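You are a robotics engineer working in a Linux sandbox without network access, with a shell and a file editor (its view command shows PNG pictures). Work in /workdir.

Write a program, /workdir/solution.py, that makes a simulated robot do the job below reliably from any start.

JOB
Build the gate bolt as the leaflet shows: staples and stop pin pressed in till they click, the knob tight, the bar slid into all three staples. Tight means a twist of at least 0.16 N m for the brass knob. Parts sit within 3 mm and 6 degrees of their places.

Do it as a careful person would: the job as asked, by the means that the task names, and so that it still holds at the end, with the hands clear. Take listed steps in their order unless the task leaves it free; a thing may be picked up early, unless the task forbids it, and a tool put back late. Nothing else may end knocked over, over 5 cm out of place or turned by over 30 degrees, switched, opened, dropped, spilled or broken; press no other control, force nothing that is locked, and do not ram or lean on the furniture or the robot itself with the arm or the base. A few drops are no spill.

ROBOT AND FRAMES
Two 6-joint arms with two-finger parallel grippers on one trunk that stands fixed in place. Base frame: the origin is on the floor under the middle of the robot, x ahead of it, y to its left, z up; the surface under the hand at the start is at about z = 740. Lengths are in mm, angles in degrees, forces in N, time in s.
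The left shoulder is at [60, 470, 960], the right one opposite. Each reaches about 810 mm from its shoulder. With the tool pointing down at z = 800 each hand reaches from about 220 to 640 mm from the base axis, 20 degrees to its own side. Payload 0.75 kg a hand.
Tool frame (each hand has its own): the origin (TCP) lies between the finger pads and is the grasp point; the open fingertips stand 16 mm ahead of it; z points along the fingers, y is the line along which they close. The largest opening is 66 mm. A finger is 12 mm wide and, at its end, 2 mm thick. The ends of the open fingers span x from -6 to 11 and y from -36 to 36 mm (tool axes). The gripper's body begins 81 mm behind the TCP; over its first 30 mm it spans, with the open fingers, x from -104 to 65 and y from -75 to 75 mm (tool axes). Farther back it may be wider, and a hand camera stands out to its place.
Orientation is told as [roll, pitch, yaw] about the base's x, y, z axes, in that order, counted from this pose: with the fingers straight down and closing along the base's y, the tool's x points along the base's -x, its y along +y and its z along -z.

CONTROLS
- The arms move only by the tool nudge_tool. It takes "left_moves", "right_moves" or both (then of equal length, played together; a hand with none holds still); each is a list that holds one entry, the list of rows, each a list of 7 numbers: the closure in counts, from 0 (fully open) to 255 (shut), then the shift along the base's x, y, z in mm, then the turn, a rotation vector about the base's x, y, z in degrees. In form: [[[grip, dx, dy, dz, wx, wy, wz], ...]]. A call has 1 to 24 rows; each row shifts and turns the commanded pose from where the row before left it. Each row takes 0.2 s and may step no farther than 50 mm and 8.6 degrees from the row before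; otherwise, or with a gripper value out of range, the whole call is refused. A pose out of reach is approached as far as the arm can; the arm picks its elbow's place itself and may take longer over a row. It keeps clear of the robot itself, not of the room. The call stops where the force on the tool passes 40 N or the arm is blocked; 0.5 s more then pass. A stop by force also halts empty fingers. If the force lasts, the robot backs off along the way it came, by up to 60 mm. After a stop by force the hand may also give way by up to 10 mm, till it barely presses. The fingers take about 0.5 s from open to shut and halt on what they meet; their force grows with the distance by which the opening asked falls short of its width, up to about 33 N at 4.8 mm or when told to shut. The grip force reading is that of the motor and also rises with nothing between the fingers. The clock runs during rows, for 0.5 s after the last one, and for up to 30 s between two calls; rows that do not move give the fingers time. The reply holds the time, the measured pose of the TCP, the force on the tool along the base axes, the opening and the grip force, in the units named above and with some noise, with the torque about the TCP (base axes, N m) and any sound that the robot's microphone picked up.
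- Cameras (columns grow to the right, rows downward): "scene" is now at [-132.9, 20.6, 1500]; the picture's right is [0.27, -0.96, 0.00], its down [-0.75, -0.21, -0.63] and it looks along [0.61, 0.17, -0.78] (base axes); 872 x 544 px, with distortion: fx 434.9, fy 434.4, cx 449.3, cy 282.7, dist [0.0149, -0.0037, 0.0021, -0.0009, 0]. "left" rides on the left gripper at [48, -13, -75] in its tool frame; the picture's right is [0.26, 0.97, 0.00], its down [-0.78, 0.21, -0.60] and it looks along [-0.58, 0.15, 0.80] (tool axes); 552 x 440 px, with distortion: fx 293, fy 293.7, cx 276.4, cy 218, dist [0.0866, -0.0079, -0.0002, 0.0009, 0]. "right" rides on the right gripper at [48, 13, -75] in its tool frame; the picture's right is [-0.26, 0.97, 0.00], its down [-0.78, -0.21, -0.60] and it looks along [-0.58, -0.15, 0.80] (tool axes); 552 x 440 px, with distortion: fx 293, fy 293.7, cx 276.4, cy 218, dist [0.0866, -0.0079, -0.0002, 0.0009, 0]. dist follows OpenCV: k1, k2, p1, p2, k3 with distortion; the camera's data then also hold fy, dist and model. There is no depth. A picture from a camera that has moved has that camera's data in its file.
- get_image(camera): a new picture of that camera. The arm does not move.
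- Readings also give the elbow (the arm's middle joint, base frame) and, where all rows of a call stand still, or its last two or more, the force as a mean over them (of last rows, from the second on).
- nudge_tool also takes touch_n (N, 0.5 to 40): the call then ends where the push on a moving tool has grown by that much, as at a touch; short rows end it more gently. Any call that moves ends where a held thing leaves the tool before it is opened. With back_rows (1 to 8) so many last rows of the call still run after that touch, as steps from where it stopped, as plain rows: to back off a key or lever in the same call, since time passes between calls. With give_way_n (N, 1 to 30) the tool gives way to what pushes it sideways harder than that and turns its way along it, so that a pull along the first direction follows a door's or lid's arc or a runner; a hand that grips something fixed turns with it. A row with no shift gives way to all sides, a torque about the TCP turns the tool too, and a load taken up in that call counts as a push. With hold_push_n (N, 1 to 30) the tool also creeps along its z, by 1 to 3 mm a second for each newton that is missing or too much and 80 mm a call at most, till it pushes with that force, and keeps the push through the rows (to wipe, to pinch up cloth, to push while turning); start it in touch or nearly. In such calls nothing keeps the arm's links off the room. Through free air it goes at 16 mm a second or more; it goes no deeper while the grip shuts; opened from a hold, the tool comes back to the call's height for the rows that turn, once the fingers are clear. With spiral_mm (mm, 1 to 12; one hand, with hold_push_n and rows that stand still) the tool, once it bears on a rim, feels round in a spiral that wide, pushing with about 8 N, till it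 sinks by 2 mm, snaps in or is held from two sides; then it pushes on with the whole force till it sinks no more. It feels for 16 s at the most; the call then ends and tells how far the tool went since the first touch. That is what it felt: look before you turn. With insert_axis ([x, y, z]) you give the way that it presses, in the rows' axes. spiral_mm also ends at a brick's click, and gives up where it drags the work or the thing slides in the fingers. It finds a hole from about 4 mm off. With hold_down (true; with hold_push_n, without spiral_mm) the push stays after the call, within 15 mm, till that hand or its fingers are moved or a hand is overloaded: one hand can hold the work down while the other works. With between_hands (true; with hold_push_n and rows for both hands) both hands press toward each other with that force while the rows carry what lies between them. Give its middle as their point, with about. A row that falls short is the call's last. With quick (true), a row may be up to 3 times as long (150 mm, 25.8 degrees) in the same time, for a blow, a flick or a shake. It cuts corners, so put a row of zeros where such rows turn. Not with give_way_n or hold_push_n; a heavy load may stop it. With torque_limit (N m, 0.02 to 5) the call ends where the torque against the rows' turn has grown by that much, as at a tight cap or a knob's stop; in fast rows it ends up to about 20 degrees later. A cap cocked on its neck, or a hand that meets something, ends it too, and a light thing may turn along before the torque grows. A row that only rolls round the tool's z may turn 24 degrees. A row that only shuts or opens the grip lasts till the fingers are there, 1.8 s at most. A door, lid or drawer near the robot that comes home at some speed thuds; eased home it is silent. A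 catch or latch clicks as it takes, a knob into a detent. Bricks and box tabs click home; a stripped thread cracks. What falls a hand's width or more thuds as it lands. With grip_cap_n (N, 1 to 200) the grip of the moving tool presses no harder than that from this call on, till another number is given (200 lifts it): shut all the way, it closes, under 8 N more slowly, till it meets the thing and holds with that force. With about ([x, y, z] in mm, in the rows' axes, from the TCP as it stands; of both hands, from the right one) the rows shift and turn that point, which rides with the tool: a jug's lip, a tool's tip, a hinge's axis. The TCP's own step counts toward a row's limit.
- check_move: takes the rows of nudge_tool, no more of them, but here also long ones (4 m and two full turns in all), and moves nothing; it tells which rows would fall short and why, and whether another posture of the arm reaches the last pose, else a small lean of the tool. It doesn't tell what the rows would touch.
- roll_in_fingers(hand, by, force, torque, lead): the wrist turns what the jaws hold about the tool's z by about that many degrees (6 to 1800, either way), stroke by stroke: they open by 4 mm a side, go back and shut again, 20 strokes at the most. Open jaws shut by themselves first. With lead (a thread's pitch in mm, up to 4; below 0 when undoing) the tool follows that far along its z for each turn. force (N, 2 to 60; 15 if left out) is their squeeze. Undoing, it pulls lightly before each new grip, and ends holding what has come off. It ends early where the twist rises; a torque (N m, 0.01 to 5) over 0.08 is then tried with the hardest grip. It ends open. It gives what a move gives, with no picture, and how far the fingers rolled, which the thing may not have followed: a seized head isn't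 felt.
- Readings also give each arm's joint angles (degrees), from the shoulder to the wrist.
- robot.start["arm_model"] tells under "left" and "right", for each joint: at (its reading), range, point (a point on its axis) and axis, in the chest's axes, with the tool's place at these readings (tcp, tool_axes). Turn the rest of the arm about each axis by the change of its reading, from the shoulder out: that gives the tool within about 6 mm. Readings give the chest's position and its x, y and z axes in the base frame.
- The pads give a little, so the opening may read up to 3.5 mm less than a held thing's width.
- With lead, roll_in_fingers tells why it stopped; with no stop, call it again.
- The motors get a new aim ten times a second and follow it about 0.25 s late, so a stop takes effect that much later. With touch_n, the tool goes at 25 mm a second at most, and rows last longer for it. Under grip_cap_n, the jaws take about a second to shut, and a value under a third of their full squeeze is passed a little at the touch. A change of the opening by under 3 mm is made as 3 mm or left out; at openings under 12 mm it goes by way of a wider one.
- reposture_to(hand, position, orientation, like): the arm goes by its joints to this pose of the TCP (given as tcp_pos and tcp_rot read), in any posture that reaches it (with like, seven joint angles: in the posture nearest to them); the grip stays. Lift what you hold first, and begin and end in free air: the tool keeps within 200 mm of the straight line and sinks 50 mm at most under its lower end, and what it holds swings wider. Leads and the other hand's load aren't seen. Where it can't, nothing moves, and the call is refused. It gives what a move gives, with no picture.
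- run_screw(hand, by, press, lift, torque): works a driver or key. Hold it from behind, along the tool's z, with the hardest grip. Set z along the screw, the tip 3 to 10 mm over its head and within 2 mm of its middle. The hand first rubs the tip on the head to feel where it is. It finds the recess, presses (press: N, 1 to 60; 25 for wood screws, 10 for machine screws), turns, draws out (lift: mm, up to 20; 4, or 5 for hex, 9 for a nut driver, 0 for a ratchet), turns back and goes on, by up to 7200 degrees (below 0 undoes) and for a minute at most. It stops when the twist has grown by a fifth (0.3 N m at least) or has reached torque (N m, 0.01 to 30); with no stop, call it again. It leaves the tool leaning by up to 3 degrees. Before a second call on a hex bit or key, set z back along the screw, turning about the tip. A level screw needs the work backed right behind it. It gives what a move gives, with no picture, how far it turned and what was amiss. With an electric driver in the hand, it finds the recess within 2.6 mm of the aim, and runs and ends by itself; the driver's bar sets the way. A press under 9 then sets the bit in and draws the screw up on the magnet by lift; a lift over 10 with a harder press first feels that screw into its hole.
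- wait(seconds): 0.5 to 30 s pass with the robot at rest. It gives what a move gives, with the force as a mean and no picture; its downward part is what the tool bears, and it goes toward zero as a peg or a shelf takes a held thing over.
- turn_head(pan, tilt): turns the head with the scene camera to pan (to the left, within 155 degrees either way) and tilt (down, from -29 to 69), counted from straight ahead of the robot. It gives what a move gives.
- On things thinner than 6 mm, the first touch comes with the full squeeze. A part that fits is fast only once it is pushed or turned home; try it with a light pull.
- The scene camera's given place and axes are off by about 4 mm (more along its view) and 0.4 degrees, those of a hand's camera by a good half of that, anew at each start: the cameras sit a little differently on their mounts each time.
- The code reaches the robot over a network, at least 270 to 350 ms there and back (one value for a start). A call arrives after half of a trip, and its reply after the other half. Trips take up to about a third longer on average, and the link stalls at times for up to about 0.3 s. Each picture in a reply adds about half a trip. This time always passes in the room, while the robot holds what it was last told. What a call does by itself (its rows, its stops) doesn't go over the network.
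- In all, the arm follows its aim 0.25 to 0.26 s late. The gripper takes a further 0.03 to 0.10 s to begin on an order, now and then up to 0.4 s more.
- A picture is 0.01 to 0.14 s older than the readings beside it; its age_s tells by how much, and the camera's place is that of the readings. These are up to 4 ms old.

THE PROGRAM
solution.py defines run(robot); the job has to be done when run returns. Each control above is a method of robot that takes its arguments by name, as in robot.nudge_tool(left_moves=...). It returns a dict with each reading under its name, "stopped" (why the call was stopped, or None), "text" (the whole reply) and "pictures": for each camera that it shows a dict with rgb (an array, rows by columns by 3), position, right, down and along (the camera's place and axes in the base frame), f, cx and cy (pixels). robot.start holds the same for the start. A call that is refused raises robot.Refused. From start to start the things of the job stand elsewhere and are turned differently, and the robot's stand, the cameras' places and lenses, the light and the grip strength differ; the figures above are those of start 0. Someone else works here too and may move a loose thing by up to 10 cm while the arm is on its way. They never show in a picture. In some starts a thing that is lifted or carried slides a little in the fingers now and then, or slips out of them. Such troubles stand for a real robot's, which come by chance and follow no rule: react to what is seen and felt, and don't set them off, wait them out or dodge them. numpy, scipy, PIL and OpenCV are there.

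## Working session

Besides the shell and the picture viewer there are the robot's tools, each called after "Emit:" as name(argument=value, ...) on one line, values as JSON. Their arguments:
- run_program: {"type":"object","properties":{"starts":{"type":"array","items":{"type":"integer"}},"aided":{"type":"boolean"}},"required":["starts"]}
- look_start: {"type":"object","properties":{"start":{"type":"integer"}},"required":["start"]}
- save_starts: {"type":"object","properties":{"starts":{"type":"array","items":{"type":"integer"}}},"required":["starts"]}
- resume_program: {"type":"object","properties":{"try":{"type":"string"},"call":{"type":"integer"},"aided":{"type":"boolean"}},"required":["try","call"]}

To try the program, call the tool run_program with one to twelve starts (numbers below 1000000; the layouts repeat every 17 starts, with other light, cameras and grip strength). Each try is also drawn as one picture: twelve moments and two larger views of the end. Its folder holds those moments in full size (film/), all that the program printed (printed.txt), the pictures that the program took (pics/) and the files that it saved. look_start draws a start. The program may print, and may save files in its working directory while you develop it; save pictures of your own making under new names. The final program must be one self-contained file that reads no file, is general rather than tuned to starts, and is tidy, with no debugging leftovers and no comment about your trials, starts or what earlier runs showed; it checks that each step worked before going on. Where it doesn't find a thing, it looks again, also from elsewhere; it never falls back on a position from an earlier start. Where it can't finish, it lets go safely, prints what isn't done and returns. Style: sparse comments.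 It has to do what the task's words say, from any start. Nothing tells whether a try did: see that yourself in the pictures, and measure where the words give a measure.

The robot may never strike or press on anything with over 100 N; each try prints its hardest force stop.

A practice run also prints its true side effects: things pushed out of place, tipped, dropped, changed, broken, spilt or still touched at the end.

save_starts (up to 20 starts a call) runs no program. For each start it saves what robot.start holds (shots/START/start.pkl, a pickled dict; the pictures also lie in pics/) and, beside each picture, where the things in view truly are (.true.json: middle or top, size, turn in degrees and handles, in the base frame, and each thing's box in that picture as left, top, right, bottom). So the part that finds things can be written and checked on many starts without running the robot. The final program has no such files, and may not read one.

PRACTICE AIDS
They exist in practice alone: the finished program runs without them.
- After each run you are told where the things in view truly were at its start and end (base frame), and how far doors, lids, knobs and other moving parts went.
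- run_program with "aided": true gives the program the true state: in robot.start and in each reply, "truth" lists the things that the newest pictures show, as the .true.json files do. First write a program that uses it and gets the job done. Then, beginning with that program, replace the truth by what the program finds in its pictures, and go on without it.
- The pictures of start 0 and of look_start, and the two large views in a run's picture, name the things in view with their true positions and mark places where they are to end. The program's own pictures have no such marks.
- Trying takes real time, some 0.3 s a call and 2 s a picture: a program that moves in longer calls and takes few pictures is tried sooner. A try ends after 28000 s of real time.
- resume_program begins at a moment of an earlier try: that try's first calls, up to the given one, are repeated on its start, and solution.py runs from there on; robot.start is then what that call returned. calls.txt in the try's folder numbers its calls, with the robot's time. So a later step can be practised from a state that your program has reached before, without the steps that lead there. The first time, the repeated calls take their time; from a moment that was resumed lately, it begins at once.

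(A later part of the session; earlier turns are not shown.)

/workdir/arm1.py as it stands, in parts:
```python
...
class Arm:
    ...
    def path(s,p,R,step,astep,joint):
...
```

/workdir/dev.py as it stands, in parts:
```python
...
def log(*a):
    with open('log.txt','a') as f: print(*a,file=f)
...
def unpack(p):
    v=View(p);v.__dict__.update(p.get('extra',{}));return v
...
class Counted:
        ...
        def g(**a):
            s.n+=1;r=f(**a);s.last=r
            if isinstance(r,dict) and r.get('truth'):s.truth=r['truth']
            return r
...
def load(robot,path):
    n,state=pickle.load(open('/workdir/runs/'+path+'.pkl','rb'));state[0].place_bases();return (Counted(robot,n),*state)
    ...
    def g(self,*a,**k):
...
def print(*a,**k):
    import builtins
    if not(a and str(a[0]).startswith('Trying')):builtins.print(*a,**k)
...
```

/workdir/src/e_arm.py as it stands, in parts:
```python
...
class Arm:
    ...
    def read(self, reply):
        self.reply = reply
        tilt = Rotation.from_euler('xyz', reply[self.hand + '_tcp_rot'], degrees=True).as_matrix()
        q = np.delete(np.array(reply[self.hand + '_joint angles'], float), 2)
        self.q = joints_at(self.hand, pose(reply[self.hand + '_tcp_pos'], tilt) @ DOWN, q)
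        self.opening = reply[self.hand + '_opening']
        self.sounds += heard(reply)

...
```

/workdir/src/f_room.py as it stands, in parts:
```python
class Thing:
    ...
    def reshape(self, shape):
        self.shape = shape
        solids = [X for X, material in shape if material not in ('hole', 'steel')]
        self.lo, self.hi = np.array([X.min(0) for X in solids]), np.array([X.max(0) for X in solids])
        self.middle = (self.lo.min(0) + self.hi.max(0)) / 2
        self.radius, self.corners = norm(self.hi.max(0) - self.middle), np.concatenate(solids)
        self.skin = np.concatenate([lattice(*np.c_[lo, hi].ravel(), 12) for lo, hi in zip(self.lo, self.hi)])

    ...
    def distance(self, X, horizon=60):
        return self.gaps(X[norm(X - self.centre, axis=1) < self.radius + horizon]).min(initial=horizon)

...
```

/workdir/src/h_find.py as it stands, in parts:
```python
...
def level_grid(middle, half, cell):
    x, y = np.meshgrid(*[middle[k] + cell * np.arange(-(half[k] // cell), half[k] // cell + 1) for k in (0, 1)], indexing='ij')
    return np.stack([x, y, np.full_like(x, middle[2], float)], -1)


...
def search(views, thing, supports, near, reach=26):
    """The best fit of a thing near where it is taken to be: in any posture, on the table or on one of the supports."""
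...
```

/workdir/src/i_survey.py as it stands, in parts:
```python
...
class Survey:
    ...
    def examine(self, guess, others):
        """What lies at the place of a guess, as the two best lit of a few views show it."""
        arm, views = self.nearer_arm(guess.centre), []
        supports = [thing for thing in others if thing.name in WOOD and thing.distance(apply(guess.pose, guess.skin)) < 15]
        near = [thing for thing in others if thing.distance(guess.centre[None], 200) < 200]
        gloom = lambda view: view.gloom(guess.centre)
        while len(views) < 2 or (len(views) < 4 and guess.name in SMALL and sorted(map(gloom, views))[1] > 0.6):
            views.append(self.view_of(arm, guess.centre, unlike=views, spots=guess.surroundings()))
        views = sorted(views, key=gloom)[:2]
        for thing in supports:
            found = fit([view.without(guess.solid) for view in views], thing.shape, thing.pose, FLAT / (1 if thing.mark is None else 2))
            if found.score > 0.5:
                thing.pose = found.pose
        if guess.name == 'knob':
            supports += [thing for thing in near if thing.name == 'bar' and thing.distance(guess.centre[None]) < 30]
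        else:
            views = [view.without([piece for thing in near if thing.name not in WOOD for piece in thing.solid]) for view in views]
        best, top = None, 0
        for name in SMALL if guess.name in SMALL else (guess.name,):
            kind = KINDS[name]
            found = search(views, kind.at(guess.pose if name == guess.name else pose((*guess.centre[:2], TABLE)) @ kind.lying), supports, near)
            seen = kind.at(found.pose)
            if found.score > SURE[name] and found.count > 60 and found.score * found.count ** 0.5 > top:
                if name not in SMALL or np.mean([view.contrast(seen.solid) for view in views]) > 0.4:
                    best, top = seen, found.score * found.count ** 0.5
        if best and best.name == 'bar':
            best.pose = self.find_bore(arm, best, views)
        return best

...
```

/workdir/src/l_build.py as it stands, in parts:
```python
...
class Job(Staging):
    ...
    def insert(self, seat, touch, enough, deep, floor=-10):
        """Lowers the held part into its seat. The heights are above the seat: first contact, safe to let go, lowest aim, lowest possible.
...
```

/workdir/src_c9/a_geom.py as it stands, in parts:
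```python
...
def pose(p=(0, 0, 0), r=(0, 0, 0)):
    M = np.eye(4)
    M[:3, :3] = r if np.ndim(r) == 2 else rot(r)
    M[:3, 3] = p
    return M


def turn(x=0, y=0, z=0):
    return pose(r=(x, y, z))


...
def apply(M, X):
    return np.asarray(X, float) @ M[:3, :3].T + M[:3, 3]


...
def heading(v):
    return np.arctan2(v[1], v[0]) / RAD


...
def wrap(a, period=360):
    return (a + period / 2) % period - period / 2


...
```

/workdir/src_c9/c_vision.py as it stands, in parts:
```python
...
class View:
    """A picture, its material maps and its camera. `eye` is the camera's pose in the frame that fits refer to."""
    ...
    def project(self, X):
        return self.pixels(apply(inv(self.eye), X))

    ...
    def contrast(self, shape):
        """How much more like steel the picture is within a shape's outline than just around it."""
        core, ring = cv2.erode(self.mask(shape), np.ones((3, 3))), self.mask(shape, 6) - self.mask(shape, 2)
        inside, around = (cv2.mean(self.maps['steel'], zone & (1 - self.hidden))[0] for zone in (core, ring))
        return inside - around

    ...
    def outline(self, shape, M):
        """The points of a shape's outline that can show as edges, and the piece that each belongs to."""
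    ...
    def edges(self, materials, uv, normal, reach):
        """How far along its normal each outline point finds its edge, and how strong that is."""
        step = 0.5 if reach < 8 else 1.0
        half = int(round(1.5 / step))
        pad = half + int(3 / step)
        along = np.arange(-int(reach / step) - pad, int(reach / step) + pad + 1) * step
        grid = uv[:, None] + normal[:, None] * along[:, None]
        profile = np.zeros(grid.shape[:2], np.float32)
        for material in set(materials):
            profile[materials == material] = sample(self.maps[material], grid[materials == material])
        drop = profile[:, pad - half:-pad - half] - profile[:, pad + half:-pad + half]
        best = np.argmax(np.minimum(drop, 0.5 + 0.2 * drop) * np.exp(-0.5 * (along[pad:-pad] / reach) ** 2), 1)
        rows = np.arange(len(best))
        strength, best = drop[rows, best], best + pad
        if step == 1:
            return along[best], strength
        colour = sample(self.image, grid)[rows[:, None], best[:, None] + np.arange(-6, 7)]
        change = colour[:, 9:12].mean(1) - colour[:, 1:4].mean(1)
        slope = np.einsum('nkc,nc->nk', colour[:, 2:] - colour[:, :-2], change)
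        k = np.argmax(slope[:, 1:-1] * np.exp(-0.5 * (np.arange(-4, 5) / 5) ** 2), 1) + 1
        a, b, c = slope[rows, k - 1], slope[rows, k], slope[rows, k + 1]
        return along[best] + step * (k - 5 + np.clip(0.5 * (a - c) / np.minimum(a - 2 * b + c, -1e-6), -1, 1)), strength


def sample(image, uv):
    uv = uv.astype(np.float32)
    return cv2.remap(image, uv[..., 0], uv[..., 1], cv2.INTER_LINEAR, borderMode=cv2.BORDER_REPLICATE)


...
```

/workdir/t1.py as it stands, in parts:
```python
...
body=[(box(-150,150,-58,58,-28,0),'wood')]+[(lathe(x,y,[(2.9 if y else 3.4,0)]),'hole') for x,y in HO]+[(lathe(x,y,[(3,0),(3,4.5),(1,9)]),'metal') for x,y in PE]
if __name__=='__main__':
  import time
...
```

View /workdir/v/a.png

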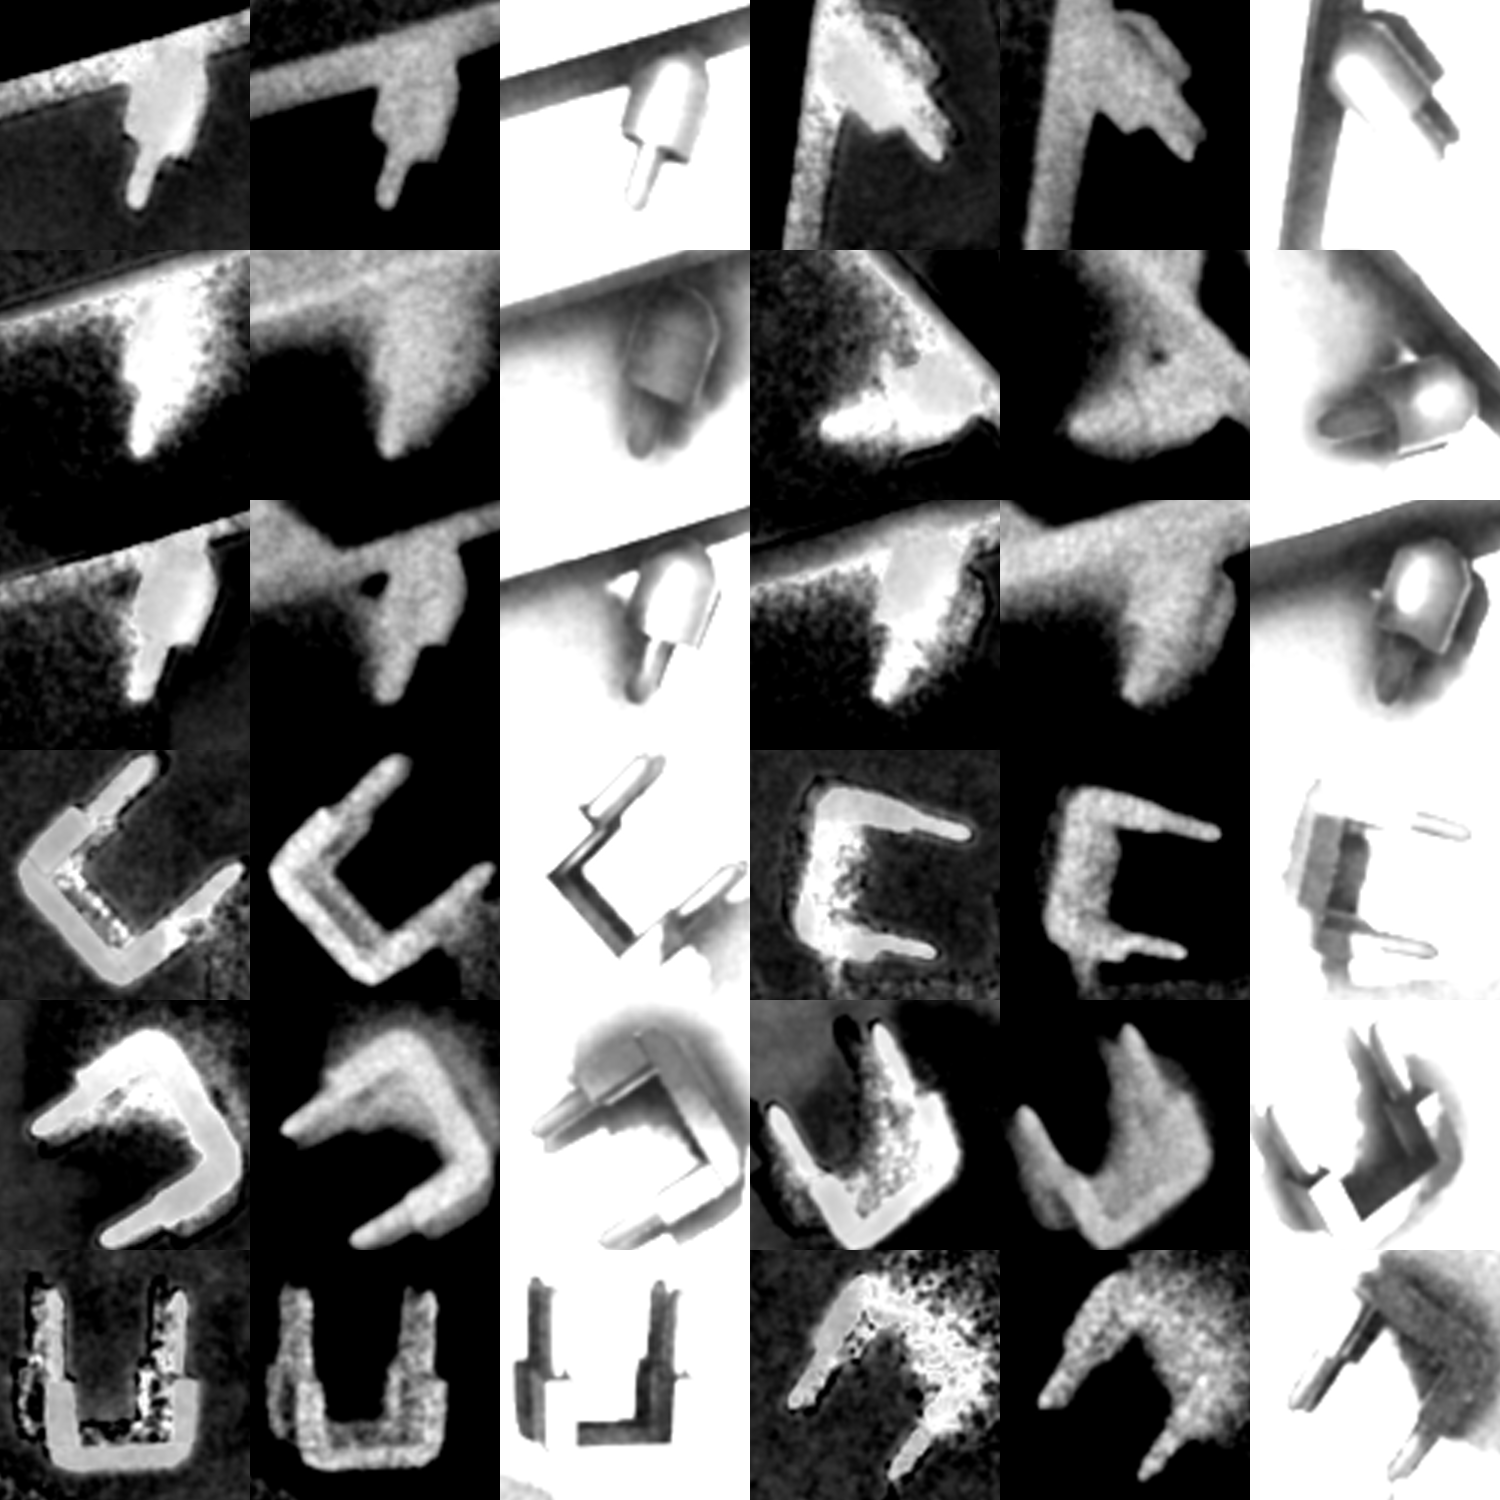

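```bash
cd /workdir && cat > /tmp/ev2.py <<'E'
import sys;sys.path.insert(0,'/workdir')
import dev
from dev import *
from multiprocessing import Pool
K,TOP,CAP=map(float,sys.argv[1:4])
def edges(self, materials, uv, normal, reach):
    if 'lit' not in self.maps:
        lv=self.image.mean(2);self.maps['lit']=np.minimum(np.log(lv/np.percentile(lv[::3,::3],2)),TOP).astype(np.float32)
    step = 0.5 if reach < 8 else 1.0
    half = int(round(1.5 / step))
    pad = half + int(3 / step)
    along = np.arange(-int(reach / step) - pad, int(reach / step) + pad + 1) * step
    grid = uv[:, None] + normal[:, None] * along[:, None]
    profile = np.zeros(grid.shape[:2], np.float32)
    for material in set(materials):
        profile[materials == material] = sample(self.maps[material], grid[materials == material])
    D=lambda profile:profile[:, pad - half:-pad - half] - profile[:, pad + half:-pad + half]
    drop = np.maximum(D(profile),np.minimum(K*D(sample(self.maps['lit'],grid)),CAP)*(materials=='metal')[:,None])
    best = np.argmax(np.minimum(drop, 0.5 + 0.2 * drop) * np.exp(-0.5 * (along[pad:-pad] / reach) ** 2), 1)
    rows = np.arange(len(best))
    strength, best = drop[rows, best], best + pad
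    if step == 1:
        return along[best], strength
    colour = sample(self.image, grid)[rows[:, None], best[:, None] + np.arange(-6, 7)]
    change = colour[:, 9:12].mean(1) - colour[:, 1:4].mean(1)
    slope = np.einsum('nkc,nc->nk', colour[:, 2:] - colour[:, :-2], change)
    k = np.argmax(slope[:, 1:-1] * np.exp(-0.5 * (np.arange(-4, 5) / 5) ** 2), 1) + 1
    a, b, c = slope[rows, k - 1], slope[rows, k], slope[rows, k + 1]
    return along[best] + step * (k - 5 + np.clip(0.5 * (a - c) / np.minimum(a - 2 * b + c, -1e-6), -1, 1)), strength
View.edges=edges
def do(c):
    vs=[unpack(p) for p in c['views']];g=KINDS['staple'].at(pose((*c['c'][:2],TABLE))@KINDS['staple'].lying)
    sup=[KINDS[n].at(P) for n,P in c['wood']];sup=[t for t in sup if t.distance(apply(g.pose,g.skin))<15];o={}
    for n in SMALL:
        k=KINDS[n];f=search(vs,k.at(pose((*c["c"][:2],TABLE))@k.lying),sup,sup);t=k.at(f.pose)
        o[n]=(f.score,f.count,np.mean([v.contrast(t.solid) for v in vs]),norm(t.centre-c['true'][1]) if c['true'] else 0)
    return c['f'][5:],c['true'] and c['true'][0],o,len(sup)
if __name__=='__main__':
    C=pickle.load(open('/tmp/cases.pkl','rb'));R0=pickle.load(open('/tmp/R.pkl','rb'))
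    idx=[k for k,(f,l,o,s) in enumerate(R0) if (l and o[l][0]<.64) or (not l and max(o[n][0] for n in SMALL)>.25) or k%8==0]
    R=Pool(2).map(do,[C[k] for k in idx])
    for lab in('staple','pin',None):
        for n in SMALL:
            A=np.array([o[n] for f,l,o,s in R if l==lab]);print(lab,'as',n,len(A),'score',np.sort(A[:,0])[[0,1,2,len(A)//2,-3,-2,-1]],'contrast',np.sort(A[:,2])[[0,1,2,len(A)//2,-3,-2,-1]])
    for f,l,o,s in R:
        ok=[n for n in SMALL if o[n][0]>SURE[n] and o[n][1]>60 and o[n][2]>.4];got=max(ok,key=lambda n:o[n][0]*o[n][1]**.5,default=None)
        if got!=l or f.startswith(('053_start91/v0061','040_start6/v006')):print(f,l,got,s,{n:np.round(o[n],2).tolist() for n in o})
E
for a in "0 .4 .3" "2 .4 .3" "3 .3 .35" "1.5 .6 .35"; do echo "== $a"; python3 /tmp/ev2.py $a; done
```

```text
== 0 .4 .3
staple as staple 54 score [0.5  0.52 0.56 0.63 0.8  0.88 0.9 ] contrast [0.44 0.47 0.52 0.67 0.76 0.76 0.81]
staple as pin 54 score [0.28 0.29 0.33 0.45 0.61 0.63 0.67] contrast [0.27 0.29 0.32 0.48 0.6  0.63 0.64]
pin as staple 9 score [0.3  0.33 0.33 0.36 0.38 0.39 0.39] contrast [0.27 0.44 0.44 0.49 0.5  0.53 0.57]
pin as pin 9 score [0.32 0.41 0.47 0.63 0.8  0.85 0.87] contrast [0.4  0.42 0.59 0.62 0.73 0.8  0.8 ]
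None as staple 21 score [0.12 0.12 0.14 0.3  0.42 0.62 0.69] contrast [0.02 0.02 0.05 0.18 0.26 0.6  0.65]
None as pin 21 score [0.13 0.14 0.15 0.21 0.42 0.46 0.5 ] contrast [0.02 0.08 0.08 0.15 0.3  0.33 0.53]
040_start6/v0061_examine.pkl pin None 0 {'staple': [0.33, 157.0, 0.47, 13.55], 'pin': [0.47, 99.0, 0.62, 7.43]}
040_start6/v0065_examine.pkl pin None 0 {'staple': [0.37, 158.0, 0.49, 10.89], 'pin': [0.41, 95.0, 0.4, 22.04]}
052_start79/v0068_examine.pkl None staple 0 {'staple': [0.69, 195.0, 0.6, 0.0], 'pin': [0.37, 89.0, 0.3, 0.0]}
053_start91/v0061_examine.pkl pin None 0 {'staple': [0.36, 152.0, 0.27, 17.39], 'pin': [0.32, 94.0, 0.42, 11.0]}
053_start91/v0166_examine.pkl None staple 0 {'staple': [0.62, 61.0, 0.65, 0.0], 'pin': [0.46, 35.0, 0.53, 0.0]}
== 2 .4 .3
staple as staple 54 score [0.51 0.52 0.58 0.7  0.86 0.9  0.91] contrast [0.43 0.47 0.52 0.67 0.76 0.77 0.81]
staple as pin 54 score [0.32 0.33 0.36 0.46 0.61 0.62 0.68] contrast [0.26 0.31 0.34 0.49 0.6  0.63 0.64]
pin as staple 9 score [0.3  0.31 0.33 0.36 0.4  0.4  0.41] contrast [0.29 0.36 0.39 0.44 0.49 0.5  0.53]
pin as pin 9 score [0.34 0.38 0.6  0.64 0.8  0.85 0.87] contrast [0.41 0.43 0.59 0.62 0.73 0.8  0.8 ]
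None as staple 21 score [0.12 0.12 0.14 0.29 0.46 0.64 0.8 ] contrast [0.02 0.02 0.05 0.18 0.29 0.6  0.65]
None as pin 21 score [0.12 0.13 0.15 0.21 0.43 0.46 0.46] contrast [0.02 0.02 0.06 0.14 0.3  0.33 0.53]
040_start6/v0061_examine.pkl pin pin 0 {'staple': [0.31, 145.0, 0.39, 17.59], 'pin': [0.62, 98.0, 0.62, 7.35]}
040_start6/v0065_examine.pkl pin None 0 {'staple': [0.33, 211.0, 0.36, 1.51], 'pin': [0.38, 94.0, 0.41, 22.31]}
052_start79/v0068_examine.pkl None staple 0 {'staple': [0.8, 195.0, 0.6, 0.0], 'pin': [0.38, 90.0, 0.3, 0.0]}
053_start91/v0061_examine.pkl pin None 0 {'staple': [0.39, 151.0, 0.29, 16.33], 'pin': [0.34, 94.0, 0.43, 11.15]}
053_start91/v0166_examine.pkl None staple 0 {'staple': [0.64, 61.0, 0.65, 0.0], 'pin': [0.46, 35.0, 0.53, 0.0]}
== 3 .3 .35
staple as staple 54 score [0.52 0.52 0.57 0.73 0.87 0.92 0.92] contrast [0.43 0.48 0.52 0.67 0.76 0.77 0.81]
staple as pin 54 score [0.33 0.35 0.37 0.46 0.61 0.62 0.68] contrast [0.26 0.26 0.29 0.49 0.61 0.63 0.64]
pin as staple 9 score [0.29 0.33 0.33 0.39 0.39 0.39 0.4 ] contrast [0.29 0.36 0.44 0.48 0.49 0.5  0.53]
pin as pin 9 score [0.36 0.38 0.62 0.63 0.8  0.85 0.87] contrast [0.4  0.42 0.59 0.62 0.73 0.8  0.81]
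None as staple 21 score [0.12 0.12 0.14 0.29 0.56 0.62 0.81] contrast [0.02 0.02 0.05 0.18 0.29 0.6  0.65]
None as pin 21 score [0.13 0.14 0.15 0.22 0.46 0.5  0.54] contrast [0.02 0.02 0.06 0.14 0.31 0.33 0.53]
040_start6/v0061_examine.pkl pin pin 0 {'staple': [0.33, 152.0, 0.48, 13.45], 'pin': [0.62, 99.0, 0.62, 7.42]}
040_start6/v0065_examine.pkl pin None 0 {'staple': [0.39, 154.0, 0.49, 11.1], 'pin': [0.38, 94.0, 0.4, 22.35]}
052_start79/v0068_examine.pkl None staple 0 {'staple': [0.81, 195.0, 0.6, 0.0], 'pin': [0.39, 90.0, 0.31, 0.0]}
053_start91/v0061_examine.pkl pin None 0 {'staple': [0.39, 150.0, 0.29, 16.42], 'pin': [0.36, 96.0, 0.42, 10.74]}
053_start91/v0166_examine.pkl None staple 0 {'staple': [0.62, 61.0, 0.65, 0.0], 'pin': [0.46, 35.0, 0.53, 0.0]}
== 1.5 .6 .35
staple as staple 54 score [0.52 0.54 0.58 0.71 0.86 0.9  0.9 ] contrast [0.43 0.47 0.52 0.67 0.76 0.77 0.81]
staple as pin 54 score [0.34 0.37 0.37 0.47 0.62 0.62 0.66] contrast [0.26 0.3  0.32 0.47 0.6  0.63 0.64]
pin as staple 9 score [0.29 0.3  0.32 0.34 0.4  0.4  0.4 ] contrast [0.29 0.36 0.43 0.45 0.5  0.53 0.58]
pin as pin 9 score [0.36 0.4  0.56 0.64 0.82 0.85 0.87] contrast [0.4  0.43 0.59 0.62 0.73 0.8  0.81]
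None as staple 21 score [0.1  0.12 0.14 0.3  0.46 0.62 0.81] contrast [0.01 0.02 0.05 0.18 0.28 0.6  0.65]
None as pin 21 score [0.14 0.15 0.15 0.24 0.45 0.48 0.52] contrast [0.01 0.02 0.08 0.14 0.31 0.33 0.54]
040_start6/v0061_examine.pkl pin pin 0 {'staple': [0.29, 151.0, 0.48, 13.62], 'pin': [0.56, 98.0, 0.62, 7.42]}
040_start6/v0065_examine.pkl pin None 0 {'staple': [0.32, 210.0, 0.36, 1.42], 'pin': [0.4, 96.0, 0.4, 22.35]}
052_start79/v0068_examine.pkl None staple 0 {'staple': [0.81, 195.0, 0.6, 0.0], 'pin': [0.37, 89.0, 0.31, 0.0]}
053_start91/v0061_examine.pkl pin None 0 {'staple': [0.4, 151.0, 0.29, 16.43], 'pin': [0.36, 94.0, 0.43, 11.08]}
053_start91/v0166_examine.pkl None staple 0 {'staple': [0.62, 62.0, 0.65, 0.0], 'pin': [0.45, 36.0, 0.54, 0.0]}
```

```bash
cd /workdir && cat > /tmp/ev3.py <<'E'
import sys;sys.argv=['',*sys.argv[1:4]]
exec(open('/tmp/ev2.py').read().split('def do(c)')[0])
def outlines(views, thing, M, reach, count=2):
    offsets = level_grid((0, 0, 0), (reach, reach), 1.5).reshape(-1, 3)
    centre=apply(M,thing.middle)
    scores, poses = [], [pose(centre) @ turn(z=yaw) @ pose(-centre) @ M for yaw in range(0, 360, 10)]
    for M in poses:
        total = []
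        for view in views:
            points, uv, normal, _ = view.outline(thing.shape, M)
            moved = uv + (view.project(centre + offsets) - view.project(centre))[:, None]
            D=lambda k:sample(view.maps[k], moved - 1.5 * normal) - sample(view.maps[k], moved + 1.5 * normal)
            if 'lit' not in view.maps:edges(view,np.array(['metal']*len(uv)),uv,normal,3)
            drop = np.maximum(D('metal'),np.minimum(K*D('lit'),CAP))
            total.append(np.clip(drop, 0, 0.35))
        scores.append(np.concatenate(total, 1).mean(1)/.35)
    scores=np.array(scores);out=[]
    for _ in range(count):
        i,j=np.unravel_index(np.argmax(scores),scores.shape);out.append((scores[i,j],pose(offsets[j])@poses[i]))
        scores[np.abs(wrap(np.arange(36)-i,36))<3]=0
    return out
if __name__=='__main__':
  C=pickle.load(open('/tmp/cases.pkl','rb'))
  for c in C:
    if c['f'][5:].startswith(('053_start91/v0061','040_start6/v006')) and c['true']:
        vs=[unpack(p) for p in c['views']];k=KINDS[c['true'][0]];t0=time.time()
        o=outlines(vs,k,pose((*c['c'][:2],TABLE))@k.lying,26,3);print(c['f'],time.time()-t0)
        for s,M in o:
            f=fit(vs,k.shape,M,[10,10,1,.5,.5,15],FINE);t=k.at(f.pose)
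            print('  ',round(s,2),round(f.score,2),t.centre-c['true'][1],round(heading(f.pose[:,2])),np.mean([v.contrast(t.solid) for v in vs]).round(2))
E
for a in "0 .4 .3" "2 .4 .3" "3 .3 .35"; do echo "== $a"; python3 /tmp/ev3.py $a; done
```

```text
== 0 .4 .3
runs/040_start6/v0061_examine.pkl 0.2782437801361084
   0.63 0.46 [ 1.33  7.28 -0.04] 145 0.62
   0.57 0.35 [-3.25 12.14 -0.26] -46 0.51
   0.56 0.32 [-9.41 15.17  0.04] -75 0.43
runs/040_start6/v0065_examine.pkl 0.2965090274810791
   0.62 0.31 [-11.51   6.34   0.09] 71 0.43
   0.58 0.37 [-11.34  17.56   0.08] -85 0.42
   0.57 0.36 [4.72 6.95 0.02] 134 0.54
runs/053_start91/v0061_examine.pkl 0.3402690887451172
   0.68 0.35 [0.05 6.91 0.21] 149 0.59
   0.61 0.29 [-10.27   6.2   -0.01] 81 0.45
   0.59 0.34 [-9.38 17.16  0.19] -88 0.39
== 2 .4 .3
runs/040_start6/v0061_examine.pkl 0.27758002281188965
   0.83 0.49 [1.99 8.04 0.28] 141 0.6
   0.71 0.39 [-4.18 13.94  0.05] -49 0.51
   0.63 0.28 [-9.72 16.68 -0.2 ] -81 0.41
runs/040_start6/v0065_examine.pkl 0.25528764724731445
   0.67 0.6 [1.65 7.37 0.05] 142 0.59
   0.67 0.34 [-11.56   6.66   0.14] 71 0.42
   0.62 0.34 [-4.21 13.85  0.13] -47 0.5
runs/053_start91/v0061_examine.pkl 0.27753138542175293
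   0.82 0.46 [4.13 6.1  0.15] 137 0.47
   0.72 0.33 [-3.53 13.1  -0.03] -44 0.48
   0.64 0.3 [-10.07   5.84  -0.03] 80 0.46
== 3 .3 .35
runs/040_start6/v0061_examine.pkl 0.35172510147094727
   0.9 0.56 [ 1.82  7.8  -0.19] 141 0.61
   0.75 0.43 [-4.17 13.6   0.21] -49 0.51
   0.66 0.4 [-6.    5.14 -0.13] 63 0.44
runs/040_start6/v0065_examine.pkl 0.35404276847839355
   0.71 0.6 [ 1.67  7.36 -0.03] 142 0.59
   0.67 0.31 [-11.85   6.78   0.12] 72 0.41
   0.66 0.34 [-4.26 13.71  0.09] -47 0.5
runs/053_start91/v0061_examine.pkl 0.3717026710510254
   0.88 0.59 [4.26 5.67 0.56] 140 0.48
   0.74 0.43 [-3.65 13.07  0.15] -44 0.48
   0.64 0.24 [-9.93  5.53  0.05] 79 0.47
```

```bash
cd /workdir && cat src/j_job.py src/k_board.py
```

```text
def plain_grips(part):
    """Grips from above on a part as it happens to lie, and how to set it down so that it falls onto its usual side."""
    X, found = apply(part.pose, part.corners), []
    for axis, askew in itertools.product(part.pose[:3, :3].T, (0, 20, -20)):
        across = rot(askew * EZ) @ np.r_[axis[:2], 0] / (norm(axis[:2]) + 1e-9)
        width = np.ptp(X @ across)
        point = np.r_[part.centre[:2], max(part.centre[2] - 2, X[:, 2].max() - 11)]
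        if norm(axis[:2]) > 0.6 and width < 50 and part.gaps(point + 2 * EZ + np.outer(range(-25, 26), across)).min() < 0:
            found += [grip._replace(pose=inv(part.pose) @ grip.pose)
                      for grip in grips(point, -EZ, across, width, LEANS, (6, 3.5), 0.4 - width / 250 - abs(askew) / 200, 3)]
    up = part.lying[:3, :3] @ part.pose[2, :3]
    tilt, axis = angle(up, EZ), np.cross(up, EZ)
    landing = pose(r=axis / (norm(axis) + 1e-9) * min(tilt, max(tilt - 42, 15))) @ part.lying if tilt < 120 else turn(x=180)
    return found, shift(z=1 - apply(landing, part.corners)[:, 2].min()) @ landing


class Handling(Survey):
    """One arm builds. The other only brings things within its reach."""

    def __init__(self, robot):
        super().__init__(robot)
        self.shunned = collections.deque(maxlen=4)

    @contextlib.contextmanager
    def trying(self, M):
        """A pose at which something goes wrong is shunned for a while."""
        self.shunned.append(M)
        yield
        self.shunned.pop()

    def leeway(self, M, opening, part=None):
        """How much room the hand has at a pose and on its way down to it. Zero is the least that will do."""
        if any(max(gap(M, other)) < 6 for other in self.shunned):
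            return -10
        things = self.besides(part)
        tips = clearance(spread([above(M, z) for z in (2, 12)], finger_points(opening)), things, table=False)
        return min(3 * (tips - 1.5), clearance(spread([M, above(M, 30)], BODY), things) - 7)

    def see_hold(self, arm, view):
        """Measures how the part sits in the fingers. They keep it centred, but it can slide and swing between them."""
        M, tips = view.tool @ arm.hold, view.tool @ pose(TIP)
        A = adjoint(pose(tips[:3, 3] - M[:3, 3], tips[:3, :3]))
        if arm.part.name in LEANING:
            rounds, doubt, enough = [[(0, 0, 0)]], [1.5, 0.4, 1.5, 1, 3, 1], 0.35
        else:
            rounds, doubt, enough = [[(0, 0, swing) for swing in (0, 8, -8, 16, -16)]], [2.5, 0.4, 2.5, 1, 8, 1], 0.58
        for slips in rounds + [itertools.product((0, 4, -4), (0, 4, -4), (0, 12, -12, 24, -24))]:
            starts = [tips @ shift(x, 0, z) @ turn(y=swing) @ inv(tips) @ M for x, z, swing in slips]
            found = max((fit([view], arm.part.shape, start, A @ np.diag(doubt) ** 2 @ A.T) for start in starts),
                        key=lambda found: found.score - 0.005 * gap(found.pose, M)[1])
            if found.score > enough:
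                arm.hold = inv(view.tool) @ found.pose
                return
            enough = max(enough, 0.6)
        raise Trouble(f'the {arm.part.name} has slid in the fingers')

    def reach_down(self, arm, G):
        arm.settle(above(G, 14), 1.5, 3)
        if arm.creep(above(G, 1), TIP, 4.5, (G - above(G, 1))[:3, 3]) > 1.5:
            raise Trouble('something is in the way of the fingers')
        arm.settle(G, 1.0, 0.8)

    def pick(self, arm, part, grip, landing):
        self.use(arm).open_to(grip.opening)
        arm.travel(above(part.pose @ grip.pose, 38), self.things)
        with self.trying(part.pose @ grip.pose):
            self.confirm(arm.look(), part)
            G = part.pose @ grip.pose
            self.reach_down(arm, G)
            off = untwist(pose(-TIP) @ inv(arm.tool) @ G @ pose(TIP)) * [1, 0, 1, 0, 1, 0]
            arm.open_to(0)
            if not max(grip.width - 4.5 if landing is part.lying else 0, EMPTY) < arm.opening < grip.width + 2:
                raise Trouble(f'the grip on the {part.name} failed')
        arm.part, arm.hold = part, pose(TIP) @ twist(off) @ pose(-TIP) @ inv(grip.pose)
        arm.taken = grip, landing
        self.things.remove(part)
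        if part.name == 'bar':
            self.unthread(arm)
        arm.rise(35)

    def unthread(self, arm):
        """Draws the held bar back until no staple is over it."""
        X = apply(inv(self.board.pose) @ arm.tool @ arm.hold, arm.part.skin)
        if (abs(X - (STAPLE_X[0], 0, 11)) < (14, 10, 10)).all(1).any():
            way = -self.board.pose[:3, 0]
            level = shift(z=self.board.pose[2, 3] + 13 - apply(arm.tool, arm.hold[:3, 3])[2]) @ arm.tool
            arm.creep(pose(way * (X[:, 0].max() - STAPLE_X[0] + 13)) @ level, TIP, 5, way)

    def release(self, arm, by=9):
        part, arm.part = arm.part, None
        part.pose = arm.tool @ arm.hold
        self.things.append(part)
        arm.open_to(arm.opening + by)

    def put_down(self, arm, place, by=9):
        part, G = arm.part, place @ arm.taken[1] @ inv(arm.hold)
        arm.travel(shift(z=25) @ G, self.things)
        arm.settle(shift(z=5) @ G, 2, 2)
        arm.creep(G)
        self.release(arm, by)
        part.pose = place @ part.lying
        if arm.taken[1] is not part.lying:
            arm.rise(0, 22)
        arm.rise(35)

    def seatings(self, part, seats):
        """The pairs of grip and seat with which the builder can put a part in, each with its merit."""
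        arm, found = self.builder, []
        for grip, seat in itertools.product(part.mount, seats):
            G = shift(z=4) @ self.board.pose @ seat @ grip.pose
            ease = min(arm.ease(G, shift(z=30) @ G), 18)
            if ease > 0:
                found.append((min(ease, self.leeway(G, grip.width + 8, part)), grip, seat))
        return [option for option in found if option[0] > 0]

    def plan_mount(self, part, seatings):
        """The seating whose grip also takes the part from where it lies."""
        return best_of(seatings, lambda o: o[1].weight * min(o[0], self.builder.ease(part.pose @ o[1].pose) - 2),
                       lambda o: o[1].weight * self.leeway(part.pose @ o[1].pose, o[1].opening, part))

    def takes(self, part):
        """The ways to take a part with either arm: their merit, the arm, the grip and the pose in which to set it down."""
        plain, landing = plain_grips(part)
        options = [(grip, part.lying) for grip in part.carry] + [(grip, landing) for grip in plain]
        found = []
        for arm, (grip, landing) in itertools.product(self.arms, options):
            ease = min(arm.ease(part.pose @ grip.pose), 16)
            if ease > 0:
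                found.append((min(ease, self.leeway(part.pose @ grip.pose, grip.opening, part)), arm, grip, landing))
        return sorted((take for take in found if take[0] > 0), key=lambda take: -take[0] * take[2].weight)[:16]

    def plan_move(self, part, takes, ready=(), keep_free=()):
        """One of the takes and a free place on the table, if `ready` grips are given a place where the builder can use one."""
        others = self.besides(part)
        near = lambda arm, x, y: abs(x + 1j * y - flat(shoulder(arm.hand))) < 720
        places = [pose((x, y, TABLE), (0, 0, yaw)) for x in range(295, 600, 22) for y in range(-660, 661, 22)
                  if any(near(take[1], x, y) for take in takes) and (near(self.builder, x, y) or not ready) for yaw in range(0, 360, 30)]
        usable = lambda M: [(self.builder.ease(M @ grip.pose) - 4, grip) for grip in ready]
        places = [(M, max([min(ease, 16) for ease, _ in usable(M @ part.lying)], default=16)) for M in places]
        places = [place for place in places if place[1] > 0]

        @functools.cache
        def room(k):
            M = places[k][0] @ part.lying
            free = self.free_space(apply(M, part.skin), [*others, *keep_free]) - 12
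            if free <= 0 or not ready:
                return free
            return min(free, max(self.leeway(M @ grip.pose, grip.opening, part) for ease, grip in usable(M) if ease > 0))

        def weight(grip, k):
            return grip.weight / (1 + gap(places[k][0], part.pose)[0] / 2000)

        def bound(option):
            (merit, arm, grip, landing), k = option
            return weight(grip, k) * min(merit, places[k][1], arm.ease(places[k][0] @ landing @ grip.pose))

        def exact(option):
            (_, _, grip, landing), k = option
            return room(k) if room(k) <= 0 else weight(grip, k) * min(room(k), self.leeway(places[k][0] @ landing @ grip.pose, grip.width + 9, part))

        choice = best_of(itertools.product(takes, range(len(places))), bound, exact)
        return choice and (*choice[0][1:], places[choice[1]][0])

    def move(self, part, ready, keep_free=()):
        """Lays a part where it suits the `ready` grips, or else nearer to the builder, or else just off the ground to keep free."""
        takes = self.takes(part)
        if not takes:
            self.drag(part)
            return True
        plan = self.plan_move(part, takes, ready, keep_free)
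        if not plan and all(take[1] is not self.builder for take in takes):
            plan = self.plan_move(part, takes, part.carry[:20:2], keep_free)
        if not plan and keep_free:
            plan = self.plan_move(part, takes, (), keep_free)
        if plan:
            arm, grip, landing, place = plan
            self.pick(arm, part, grip, landing)
            self.put_down(arm, place)
        return bool(plan)

    def plan_touch(self, arm, top, part=None, way=(0, 0, 0)):
        """A pose with the shut fingers on a point, from which they can go a way, as upright as the arm and the room allow."""
        options = [(grasp(top - rot(across * tilt) @ np.cross(EZ, across) * 4 * np.sign(tilt), rot(across * tilt) @ -EZ, across), 1 - abs(tilt) / 50)
                   for across in (rot(a * EZ) @ EX for a in range(0, 360, 30)) for tilt in (0, 8, -8, 16, -16, 24, -24, 32, -32)]
        choice = best_of([option for option in options if arm.ease(option[0], pose(way) @ option[0]) > 0],
                         lambda o: o[1] * min(arm.ease(o[0]), 18) / (1 + norm(arm.solve(o[0]) - arm.q) / 2000),
                         lambda o: o[1] * self.leeway(shift(z=5) @ o[0], 0, part))
        return choice and choice[0]

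    def drag(self, part):
        """Draws a part that no grip can take into the open, under the shut fingers."""
        arm, X = self.nearer_arm(part.centre), apply(part.pose, part.skin)
        near = X[norm((X - part.centre)[:, :2], axis=1) < 25]
        top = np.r_[part.centre[:2], near[:, 2].max()]
        room = lambda X: min(self.free_space(X, self.besides(part)), 30)
        way = max((rot(a * EZ) @ EX * 40 for a in range(0, 360, 20)), key=lambda way: 2 * room(X + way / 4) + room(near + way) + room(X + way))
        G = self.plan_touch(arm, top, part, way)
        if G is None:
            raise Trouble(f'the fingers find no hold on the {part.name}')
        point = apply(inv(G), top)
        self.use(arm).open_to(0)
        arm.travel(shift(z=30) @ G, self.things)
        arm.settle(shift(z=8) @ G, 1, 2, point)
        arm.creep(shift(z=-3) @ G, point)
        arm.send([arm.aim + q - arm.q + arm.lean(-9 * EZ, point) for q in [arm.q] + arm.line(pose(way) @ arm.tool, 3)], still=2)
        part.pose = pose(0.45 * way) @ part.pose
        arm.rise(35)

    def turn_over(self, bar):
        """No grip can turn a bar that lies on its bore far enough, so it is tipped off the side of the board or the rack."""
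        def bound(option):
            (merit, arm, grip, landing), place, below = option
            G = place @ landing @ grip.pose
            return grip.weight * min(merit, arm.ease(G, pose(below.mean(0) - place[:3, 3]) @ G))

        def exact(option):
            (_, _, grip, landing), place, below = option
            return grip.weight * min(self.free_space(below, self.besides(bar)), self.leeway(place @ landing @ grip.pose, 50, bar))

        edges = [support.pose @ turn(z=side) @ shift(x, *support.hi[0, 1:]) for support in self.named('board') + self.named('rack')
                 for side in (0, 180) for x in (0, 25, -25)]
        choice = best_of([(take, edge @ shift(y=5) @ turn(z=yaw), apply(edge, lattice(-100, 100, 15, 55, -15, -14)))
                          for take in self.takes(bar) for edge in edges for yaw in (0, 180)], bound, exact)
        if choice:
            (_, arm, grip, landing), place, below = choice
            self.pick(arm, bar, grip, landing)
            self.put_down(arm, place, 32)
            bar.pose = pose(((below.mean(0) + place[:3, 3]) / 2 * [1, 1, 0] + TABLE * EZ), place[:3, :3]) @ bar.lying
        return bool(choice)

    def make_room(self, part):
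        """Takes another part away from where both arms reach."""
        inside = [other for other in self.besides(part) if other.carry and MIDWAY.distance(apply(other.pose, other.skin)) < 10]
        for other in sorted(inside, key=lambda other: norm(other.centre - MIDWAY.centre)):
            self.locate(other)
            if self.takes(other) and self.move(other, other.mount[:2], [MIDWAY]):
                return
        raise Trouble(f'there is no room for the {part.name}')

    def seat_of(self, part, seats):
        """The seat in which a part stands, perhaps not yet all the way down."""
        for seat in seats:
            off = untwist(inv(self.board.pose @ seat) @ part.pose)
            upright = norm(off[3:]) < (4 if part.name in LEANING else 14)
            if upright and norm(off[:2]) < 3 and off[2] < (2.5 if part.name in LEANING else 9):
                return seat

    def fetch(self, part, seats, done):
        """Takes a part in the builder's hand, if need be after laying it elsewhere. Returns the seat that suits the grip,
        or nothing if the part turns out to be in one of the places in `done`."""
        seatings = sorted(self.seatings(part, seats), key=lambda option: -option[0] * option[1].weight)
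        if not seatings:
            raise Trouble(f'the place of the {part.name} is out of reach')
        for _ in range(8):
            self.locate(part)
            if self.seat_of(part, done) is not None:
                return None
            plan = self.plan_mount(part, seatings)
            if plan:
                self.pick(self.builder, part, plan[1], part.lying)
                return plan[2]
            if part.name == 'bar' and part.pose[2, 2] < -0.9 and self.turn_over(part):
                continue
            if not self.move(part, list({id(grip): grip for _, grip, _ in seatings}.values())[:3]):
                self.make_room(part)
        raise Trouble(f'there is no good grip on the {part.name}')

    def let_go(self, arm):
        """Leaves a hand empty and clear of the things: what it still holds is laid on the table."""
        arm.send([], still=3)
        part = arm.part
        if part and arm.opening > EMPTY:
            arm.rise(30)
            part.pose = arm.tool @ arm.hold
            plan = self.plan_move(part, [(16, arm, *arm.taken)])
            if not plan:
                raise Trouble(f'there is no room to lay the {part.name} down')
            self.put_down(arm, plan[3])
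        elif part:
            part.pose, arm.part = pose((*(arm.tool @ arm.hold)[:2, 3], TABLE)) @ part.lying, None
            self.lost.append(part)
        if arm.tip[2] < TABLE + 85:
            if arm.opening > EMPTY:
                arm.open_to(arm.opening + 9)
            arm.rise(45)


# Places along the board's axis where the builder works, and how far from its shoulder they may be:
# with the board across its line of sight, and with the board in that line.
STATIONS = np.array([(-10, 575, 620), (102, 575, 620), (2, 560, 560), (-163, 570, 620), (-180, 600, 630), (PIN_X, 610, 610),
                     (-55, 535, 690), (35, 535, 690), (102, 535, 690)], float)
EDGE = np.unique(lattice(-150, 150, -58, 58, 0, 1, 15)[:, :2], axis=0) @ (1, 1j)
EDGE = EDGE[(abs(EDGE.real) == 150) | (abs(EDGE.imag) == 58)]
CORNERS = abs(EDGE) == abs(EDGE).max()
PEGS = np.array([x + 1j * y for x in (PEG_X[0], PEG_X[-1]) for y in (-PEG_Y, PEG_Y)])
PASSAGE = np.array([300 - 60j, 300, 300 + 60j, 350 - 50j, 350, 350 + 50j, 410])
DRAG_RADIUS = 125.0
Pull = collections.namedtuple('Pull', 'hand peg way track')


def footprint(thing):
    """A function that gives the distances of points from the rectangle that a thing covers."""
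    (x, y), size, yaw = cv2.minAreaRect(apply(thing.pose, thing.corners)[:, :2].astype(np.float32))

    def distance(z):
        z = (z - complex(x, y)) * np.exp(-1j * yaw * RAD)
        return np.hypot(np.maximum(abs(z.real) - size[0] / 2, 0), np.maximum(abs(z.imag) - size[1] / 2, 0))
    return distance


def shortfall(hand, centre, axis, leaflet):
    """By how much the board's place misses what an arm needs to do the whole job. Below zero, there is that much to spare."""
    z = centre[:, None] + axis[:, None] * STATIONS[:, 0] - flat(shoulder(hand))
    along = abs((z / axis[:, None]).real) / abs(z)
    far = abs(z) - STATIONS[:, 1] - (STATIONS[:, 2] - STATIONS[:, 1]) * along ** np.where(STATIONS[:, 2] < 690, 2, 1)
    room = np.array([25, 95, 140, 95]) - leaflet(centre[:, None] + axis[:, None] * np.array([-260, -170, 0, 110]))
    return np.c_[far, 340 - abs(z), 300 * (along[:, -3:] - 0.85), room].max(1)


def plan_pulls(hand, board, things, table):
    """The cheapest series of pulls on the pegs that brings the board to an arm: its cost, the pulls and the parts in their way."""
    others = [thing for thing in things if thing is not board and thing is not ROBOT]
    prints = [footprint(thing) for thing in others]
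    leaflet = prints[[thing.name for thing in others].index('leaflet')]
    centre, axis = np.array([flat(board.pose[:, 3])]), np.array([flat(board.pose[:, 0])])
    if shortfall(hand, centre, axis, leaflet)[0] < 0:
        return 0, [], []
    margins = [min(16, distance(centre + axis * EDGE).min() - 1.5) for distance in prints]
    brink = min(0, inland(table, centre + axis * EDGE).min() - 1.5)
    fixed = np.array([not thing.carry for thing in others])
    beam, best = [(0, centre[0], axis[0], np.zeros(len(others), bool), [])], None
    for _ in range(4):
        moves = [(node, puller, peg, way) for node in beam for puller in SIDE for peg in PEGS for way in np.exp(2j * np.pi * np.arange(16) / 16)
                 if abs(node[1] + node[2] * peg - flat(shoulder(puller))) < 665]
        if not moves:
            break
        cost, centre, axis, met = (np.array([move[0][k] for move in moves]) for k in range(4))
        base, peg, way = np.array([(flat(shoulder(puller)), peg, 12 * way) for _, puller, peg, way in moves]).T
        alive, track, nodes = np.ones(len(moves), bool), [], []
        for n in range(1, 19):
            lever = axis * peg
            axis = axis * np.exp(1j * (lever.conj() * way).imag / (DRAG_RADIUS ** 2 + abs(lever) ** 2))
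            centre = centre + lever + way - axis * peg
            track.append((centre, axis))
            edge = centre[:, None] + axis[:, None] * EDGE
            met = met | np.array([distance(edge).min(1) < max(margin, 0.5) for distance, margin in zip(prints, margins)]).T
            alive &= ~met[:, fixed].any(1) & (inland(table, edge[:, CORNERS]).min(1) > brink) & (abs(centre + axis * peg - base) < 665)
            total, short = cost + 1 + n / 25 + 0.7 * met.sum(1), shortfall(hand, centre, axis, leaflet) + 14
            z = (PASSAGE - centre[:, None]) / axis[:, None]
            barred = ((abs(z.real) < 185) & (abs(z.imag) < 93)).mean(1)
            rank = total + np.maximum(short, 0) / 20 + np.maximum(short, -20) / 40 + 3 * barred ** 2
            nodes += [(rank[k], short[k], n, k, total[k] - 0.7 * met[k].sum(), centre[k], axis[k], met[k]) for k in np.flatnonzero(alive)]
        beam, seen = [], set()
        for rank, short, n, k, spent, c, a, hit in sorted(nodes, key=lambda node: node[0]):
            cell = (round(c.real / 35), round(c.imag / 35), round(np.angle(a) / 0.2))
            if (short < 0 and (not best or rank < best[0])) or (cell not in seen and len(beam) < 30):
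                node, puller, grabbed, towards = moves[k]
                pulls = node[4] + [Pull(puller, grabbed, 12 * n * towards, [(cs[k], axes[k]) for cs, axes in track[:n]])]
                if short < 0 and (not best or rank < best[0]):
                    best = rank, pulls, [thing for thing, h in zip(others, hit) if h]
                beam.append((spent, c, a, hit, pulls))
                seen.add(cell)
        if best and best[0] < min(node[0] for node in beam) + 1:
            break
    return best


class Staging(Handling):
    """Brings the board within the builder's reach."""

    def board_at(self, centre, axis):
        return self.board.at(pose((centre.real, centre.imag, TABLE), (0, 0, np.angle(axis) / RAD)) @ self.board.lying)

    def choose_builder(self):
        def cost(arm):
            plan = plan_pulls(arm.hand, self.board, self.things, self.table)
            far = [part for part in self.things if part.carry and abs(flat(part.centre - shoulder(arm.hand))) > 600]
            return (plan[0] if plan else 100) + sum(1.8 if part.name in LEANING else 0.5 for part in far)
        self.builder = min(self.arms, key=cost)

    def pull(self, pull):
        arm, way = self.arms[pull.hand == 'right'], shift(pull.way.real, pull.way.imag)
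        peg = lambda: apply(self.board.pose, (pull.peg.real, pull.peg.imag, 1.5))
        outward = heading(peg() + way[:3, 3] / 2 - shoulder(arm.hand))
        options = [grip for yaw in (90, 60, 120) for grip in grips(peg(), -EZ, rot((outward + yaw) * EZ) @ EX, 6, LEANS, (8,), rise=4.9)]
        grip = best_of(options, lambda grip: grip.weight * min(arm.ease(grip.pose, way @ grip.pose), 14),
                       lambda grip: grip.weight * (6 + min(self.leeway(M, grip.opening, self.board) for M in (grip.pose, way @ grip.pose))))
        if grip is None:
            raise Trouble('the board is out of reach')
        G = inv(self.board.pose) @ grip.pose
        self.use(arm).open_to(grip.opening)
        arm.travel(shift(z=38) @ grip.pose, self.things)
        with self.trying(grip.pose):
            self.see_board(arm.look())
            G = self.board.pose @ G
            self.reach_down(arm, G)
            arm.open_to(0)
            if not EMPTY < arm.opening < 8:
                raise Trouble('the grip on the peg failed')
        self.board.mark = None
        try:
            arm.glide(G, way @ G, 25)
        finally:
            done = min(gap(arm.tool, G)[0] / abs(pull.way), 1)
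            self.board.pose = self.board_at(*pull.track[round(done * (len(pull.track) - 1))]).pose
        arm.open_to(grip.opening)
        arm.rise(40)
        self.find_board(arm)

    def bring_board(self):
        for _ in range(12):
            plan = plan_pulls(self.builder.hand, self.board, self.things, self.table)
            if not plan:
                break
            _, pulls, in_the_way = plan
            if not pulls:
                return self.calibrate(self.builder, [self.board], 4)
            lane = [self.board_at(*state) for pull in pulls for state in pull.track[::-3]]
            for part in in_the_way:
                self.locate(part)
                if not self.move(part, part.mount[:2], lane):
                    raise Trouble(f'there is no room for the {part.name}')
            if not in_the_way:
                self.pull(pulls[0])
        raise Trouble('the board cannot be brought within reach')
```

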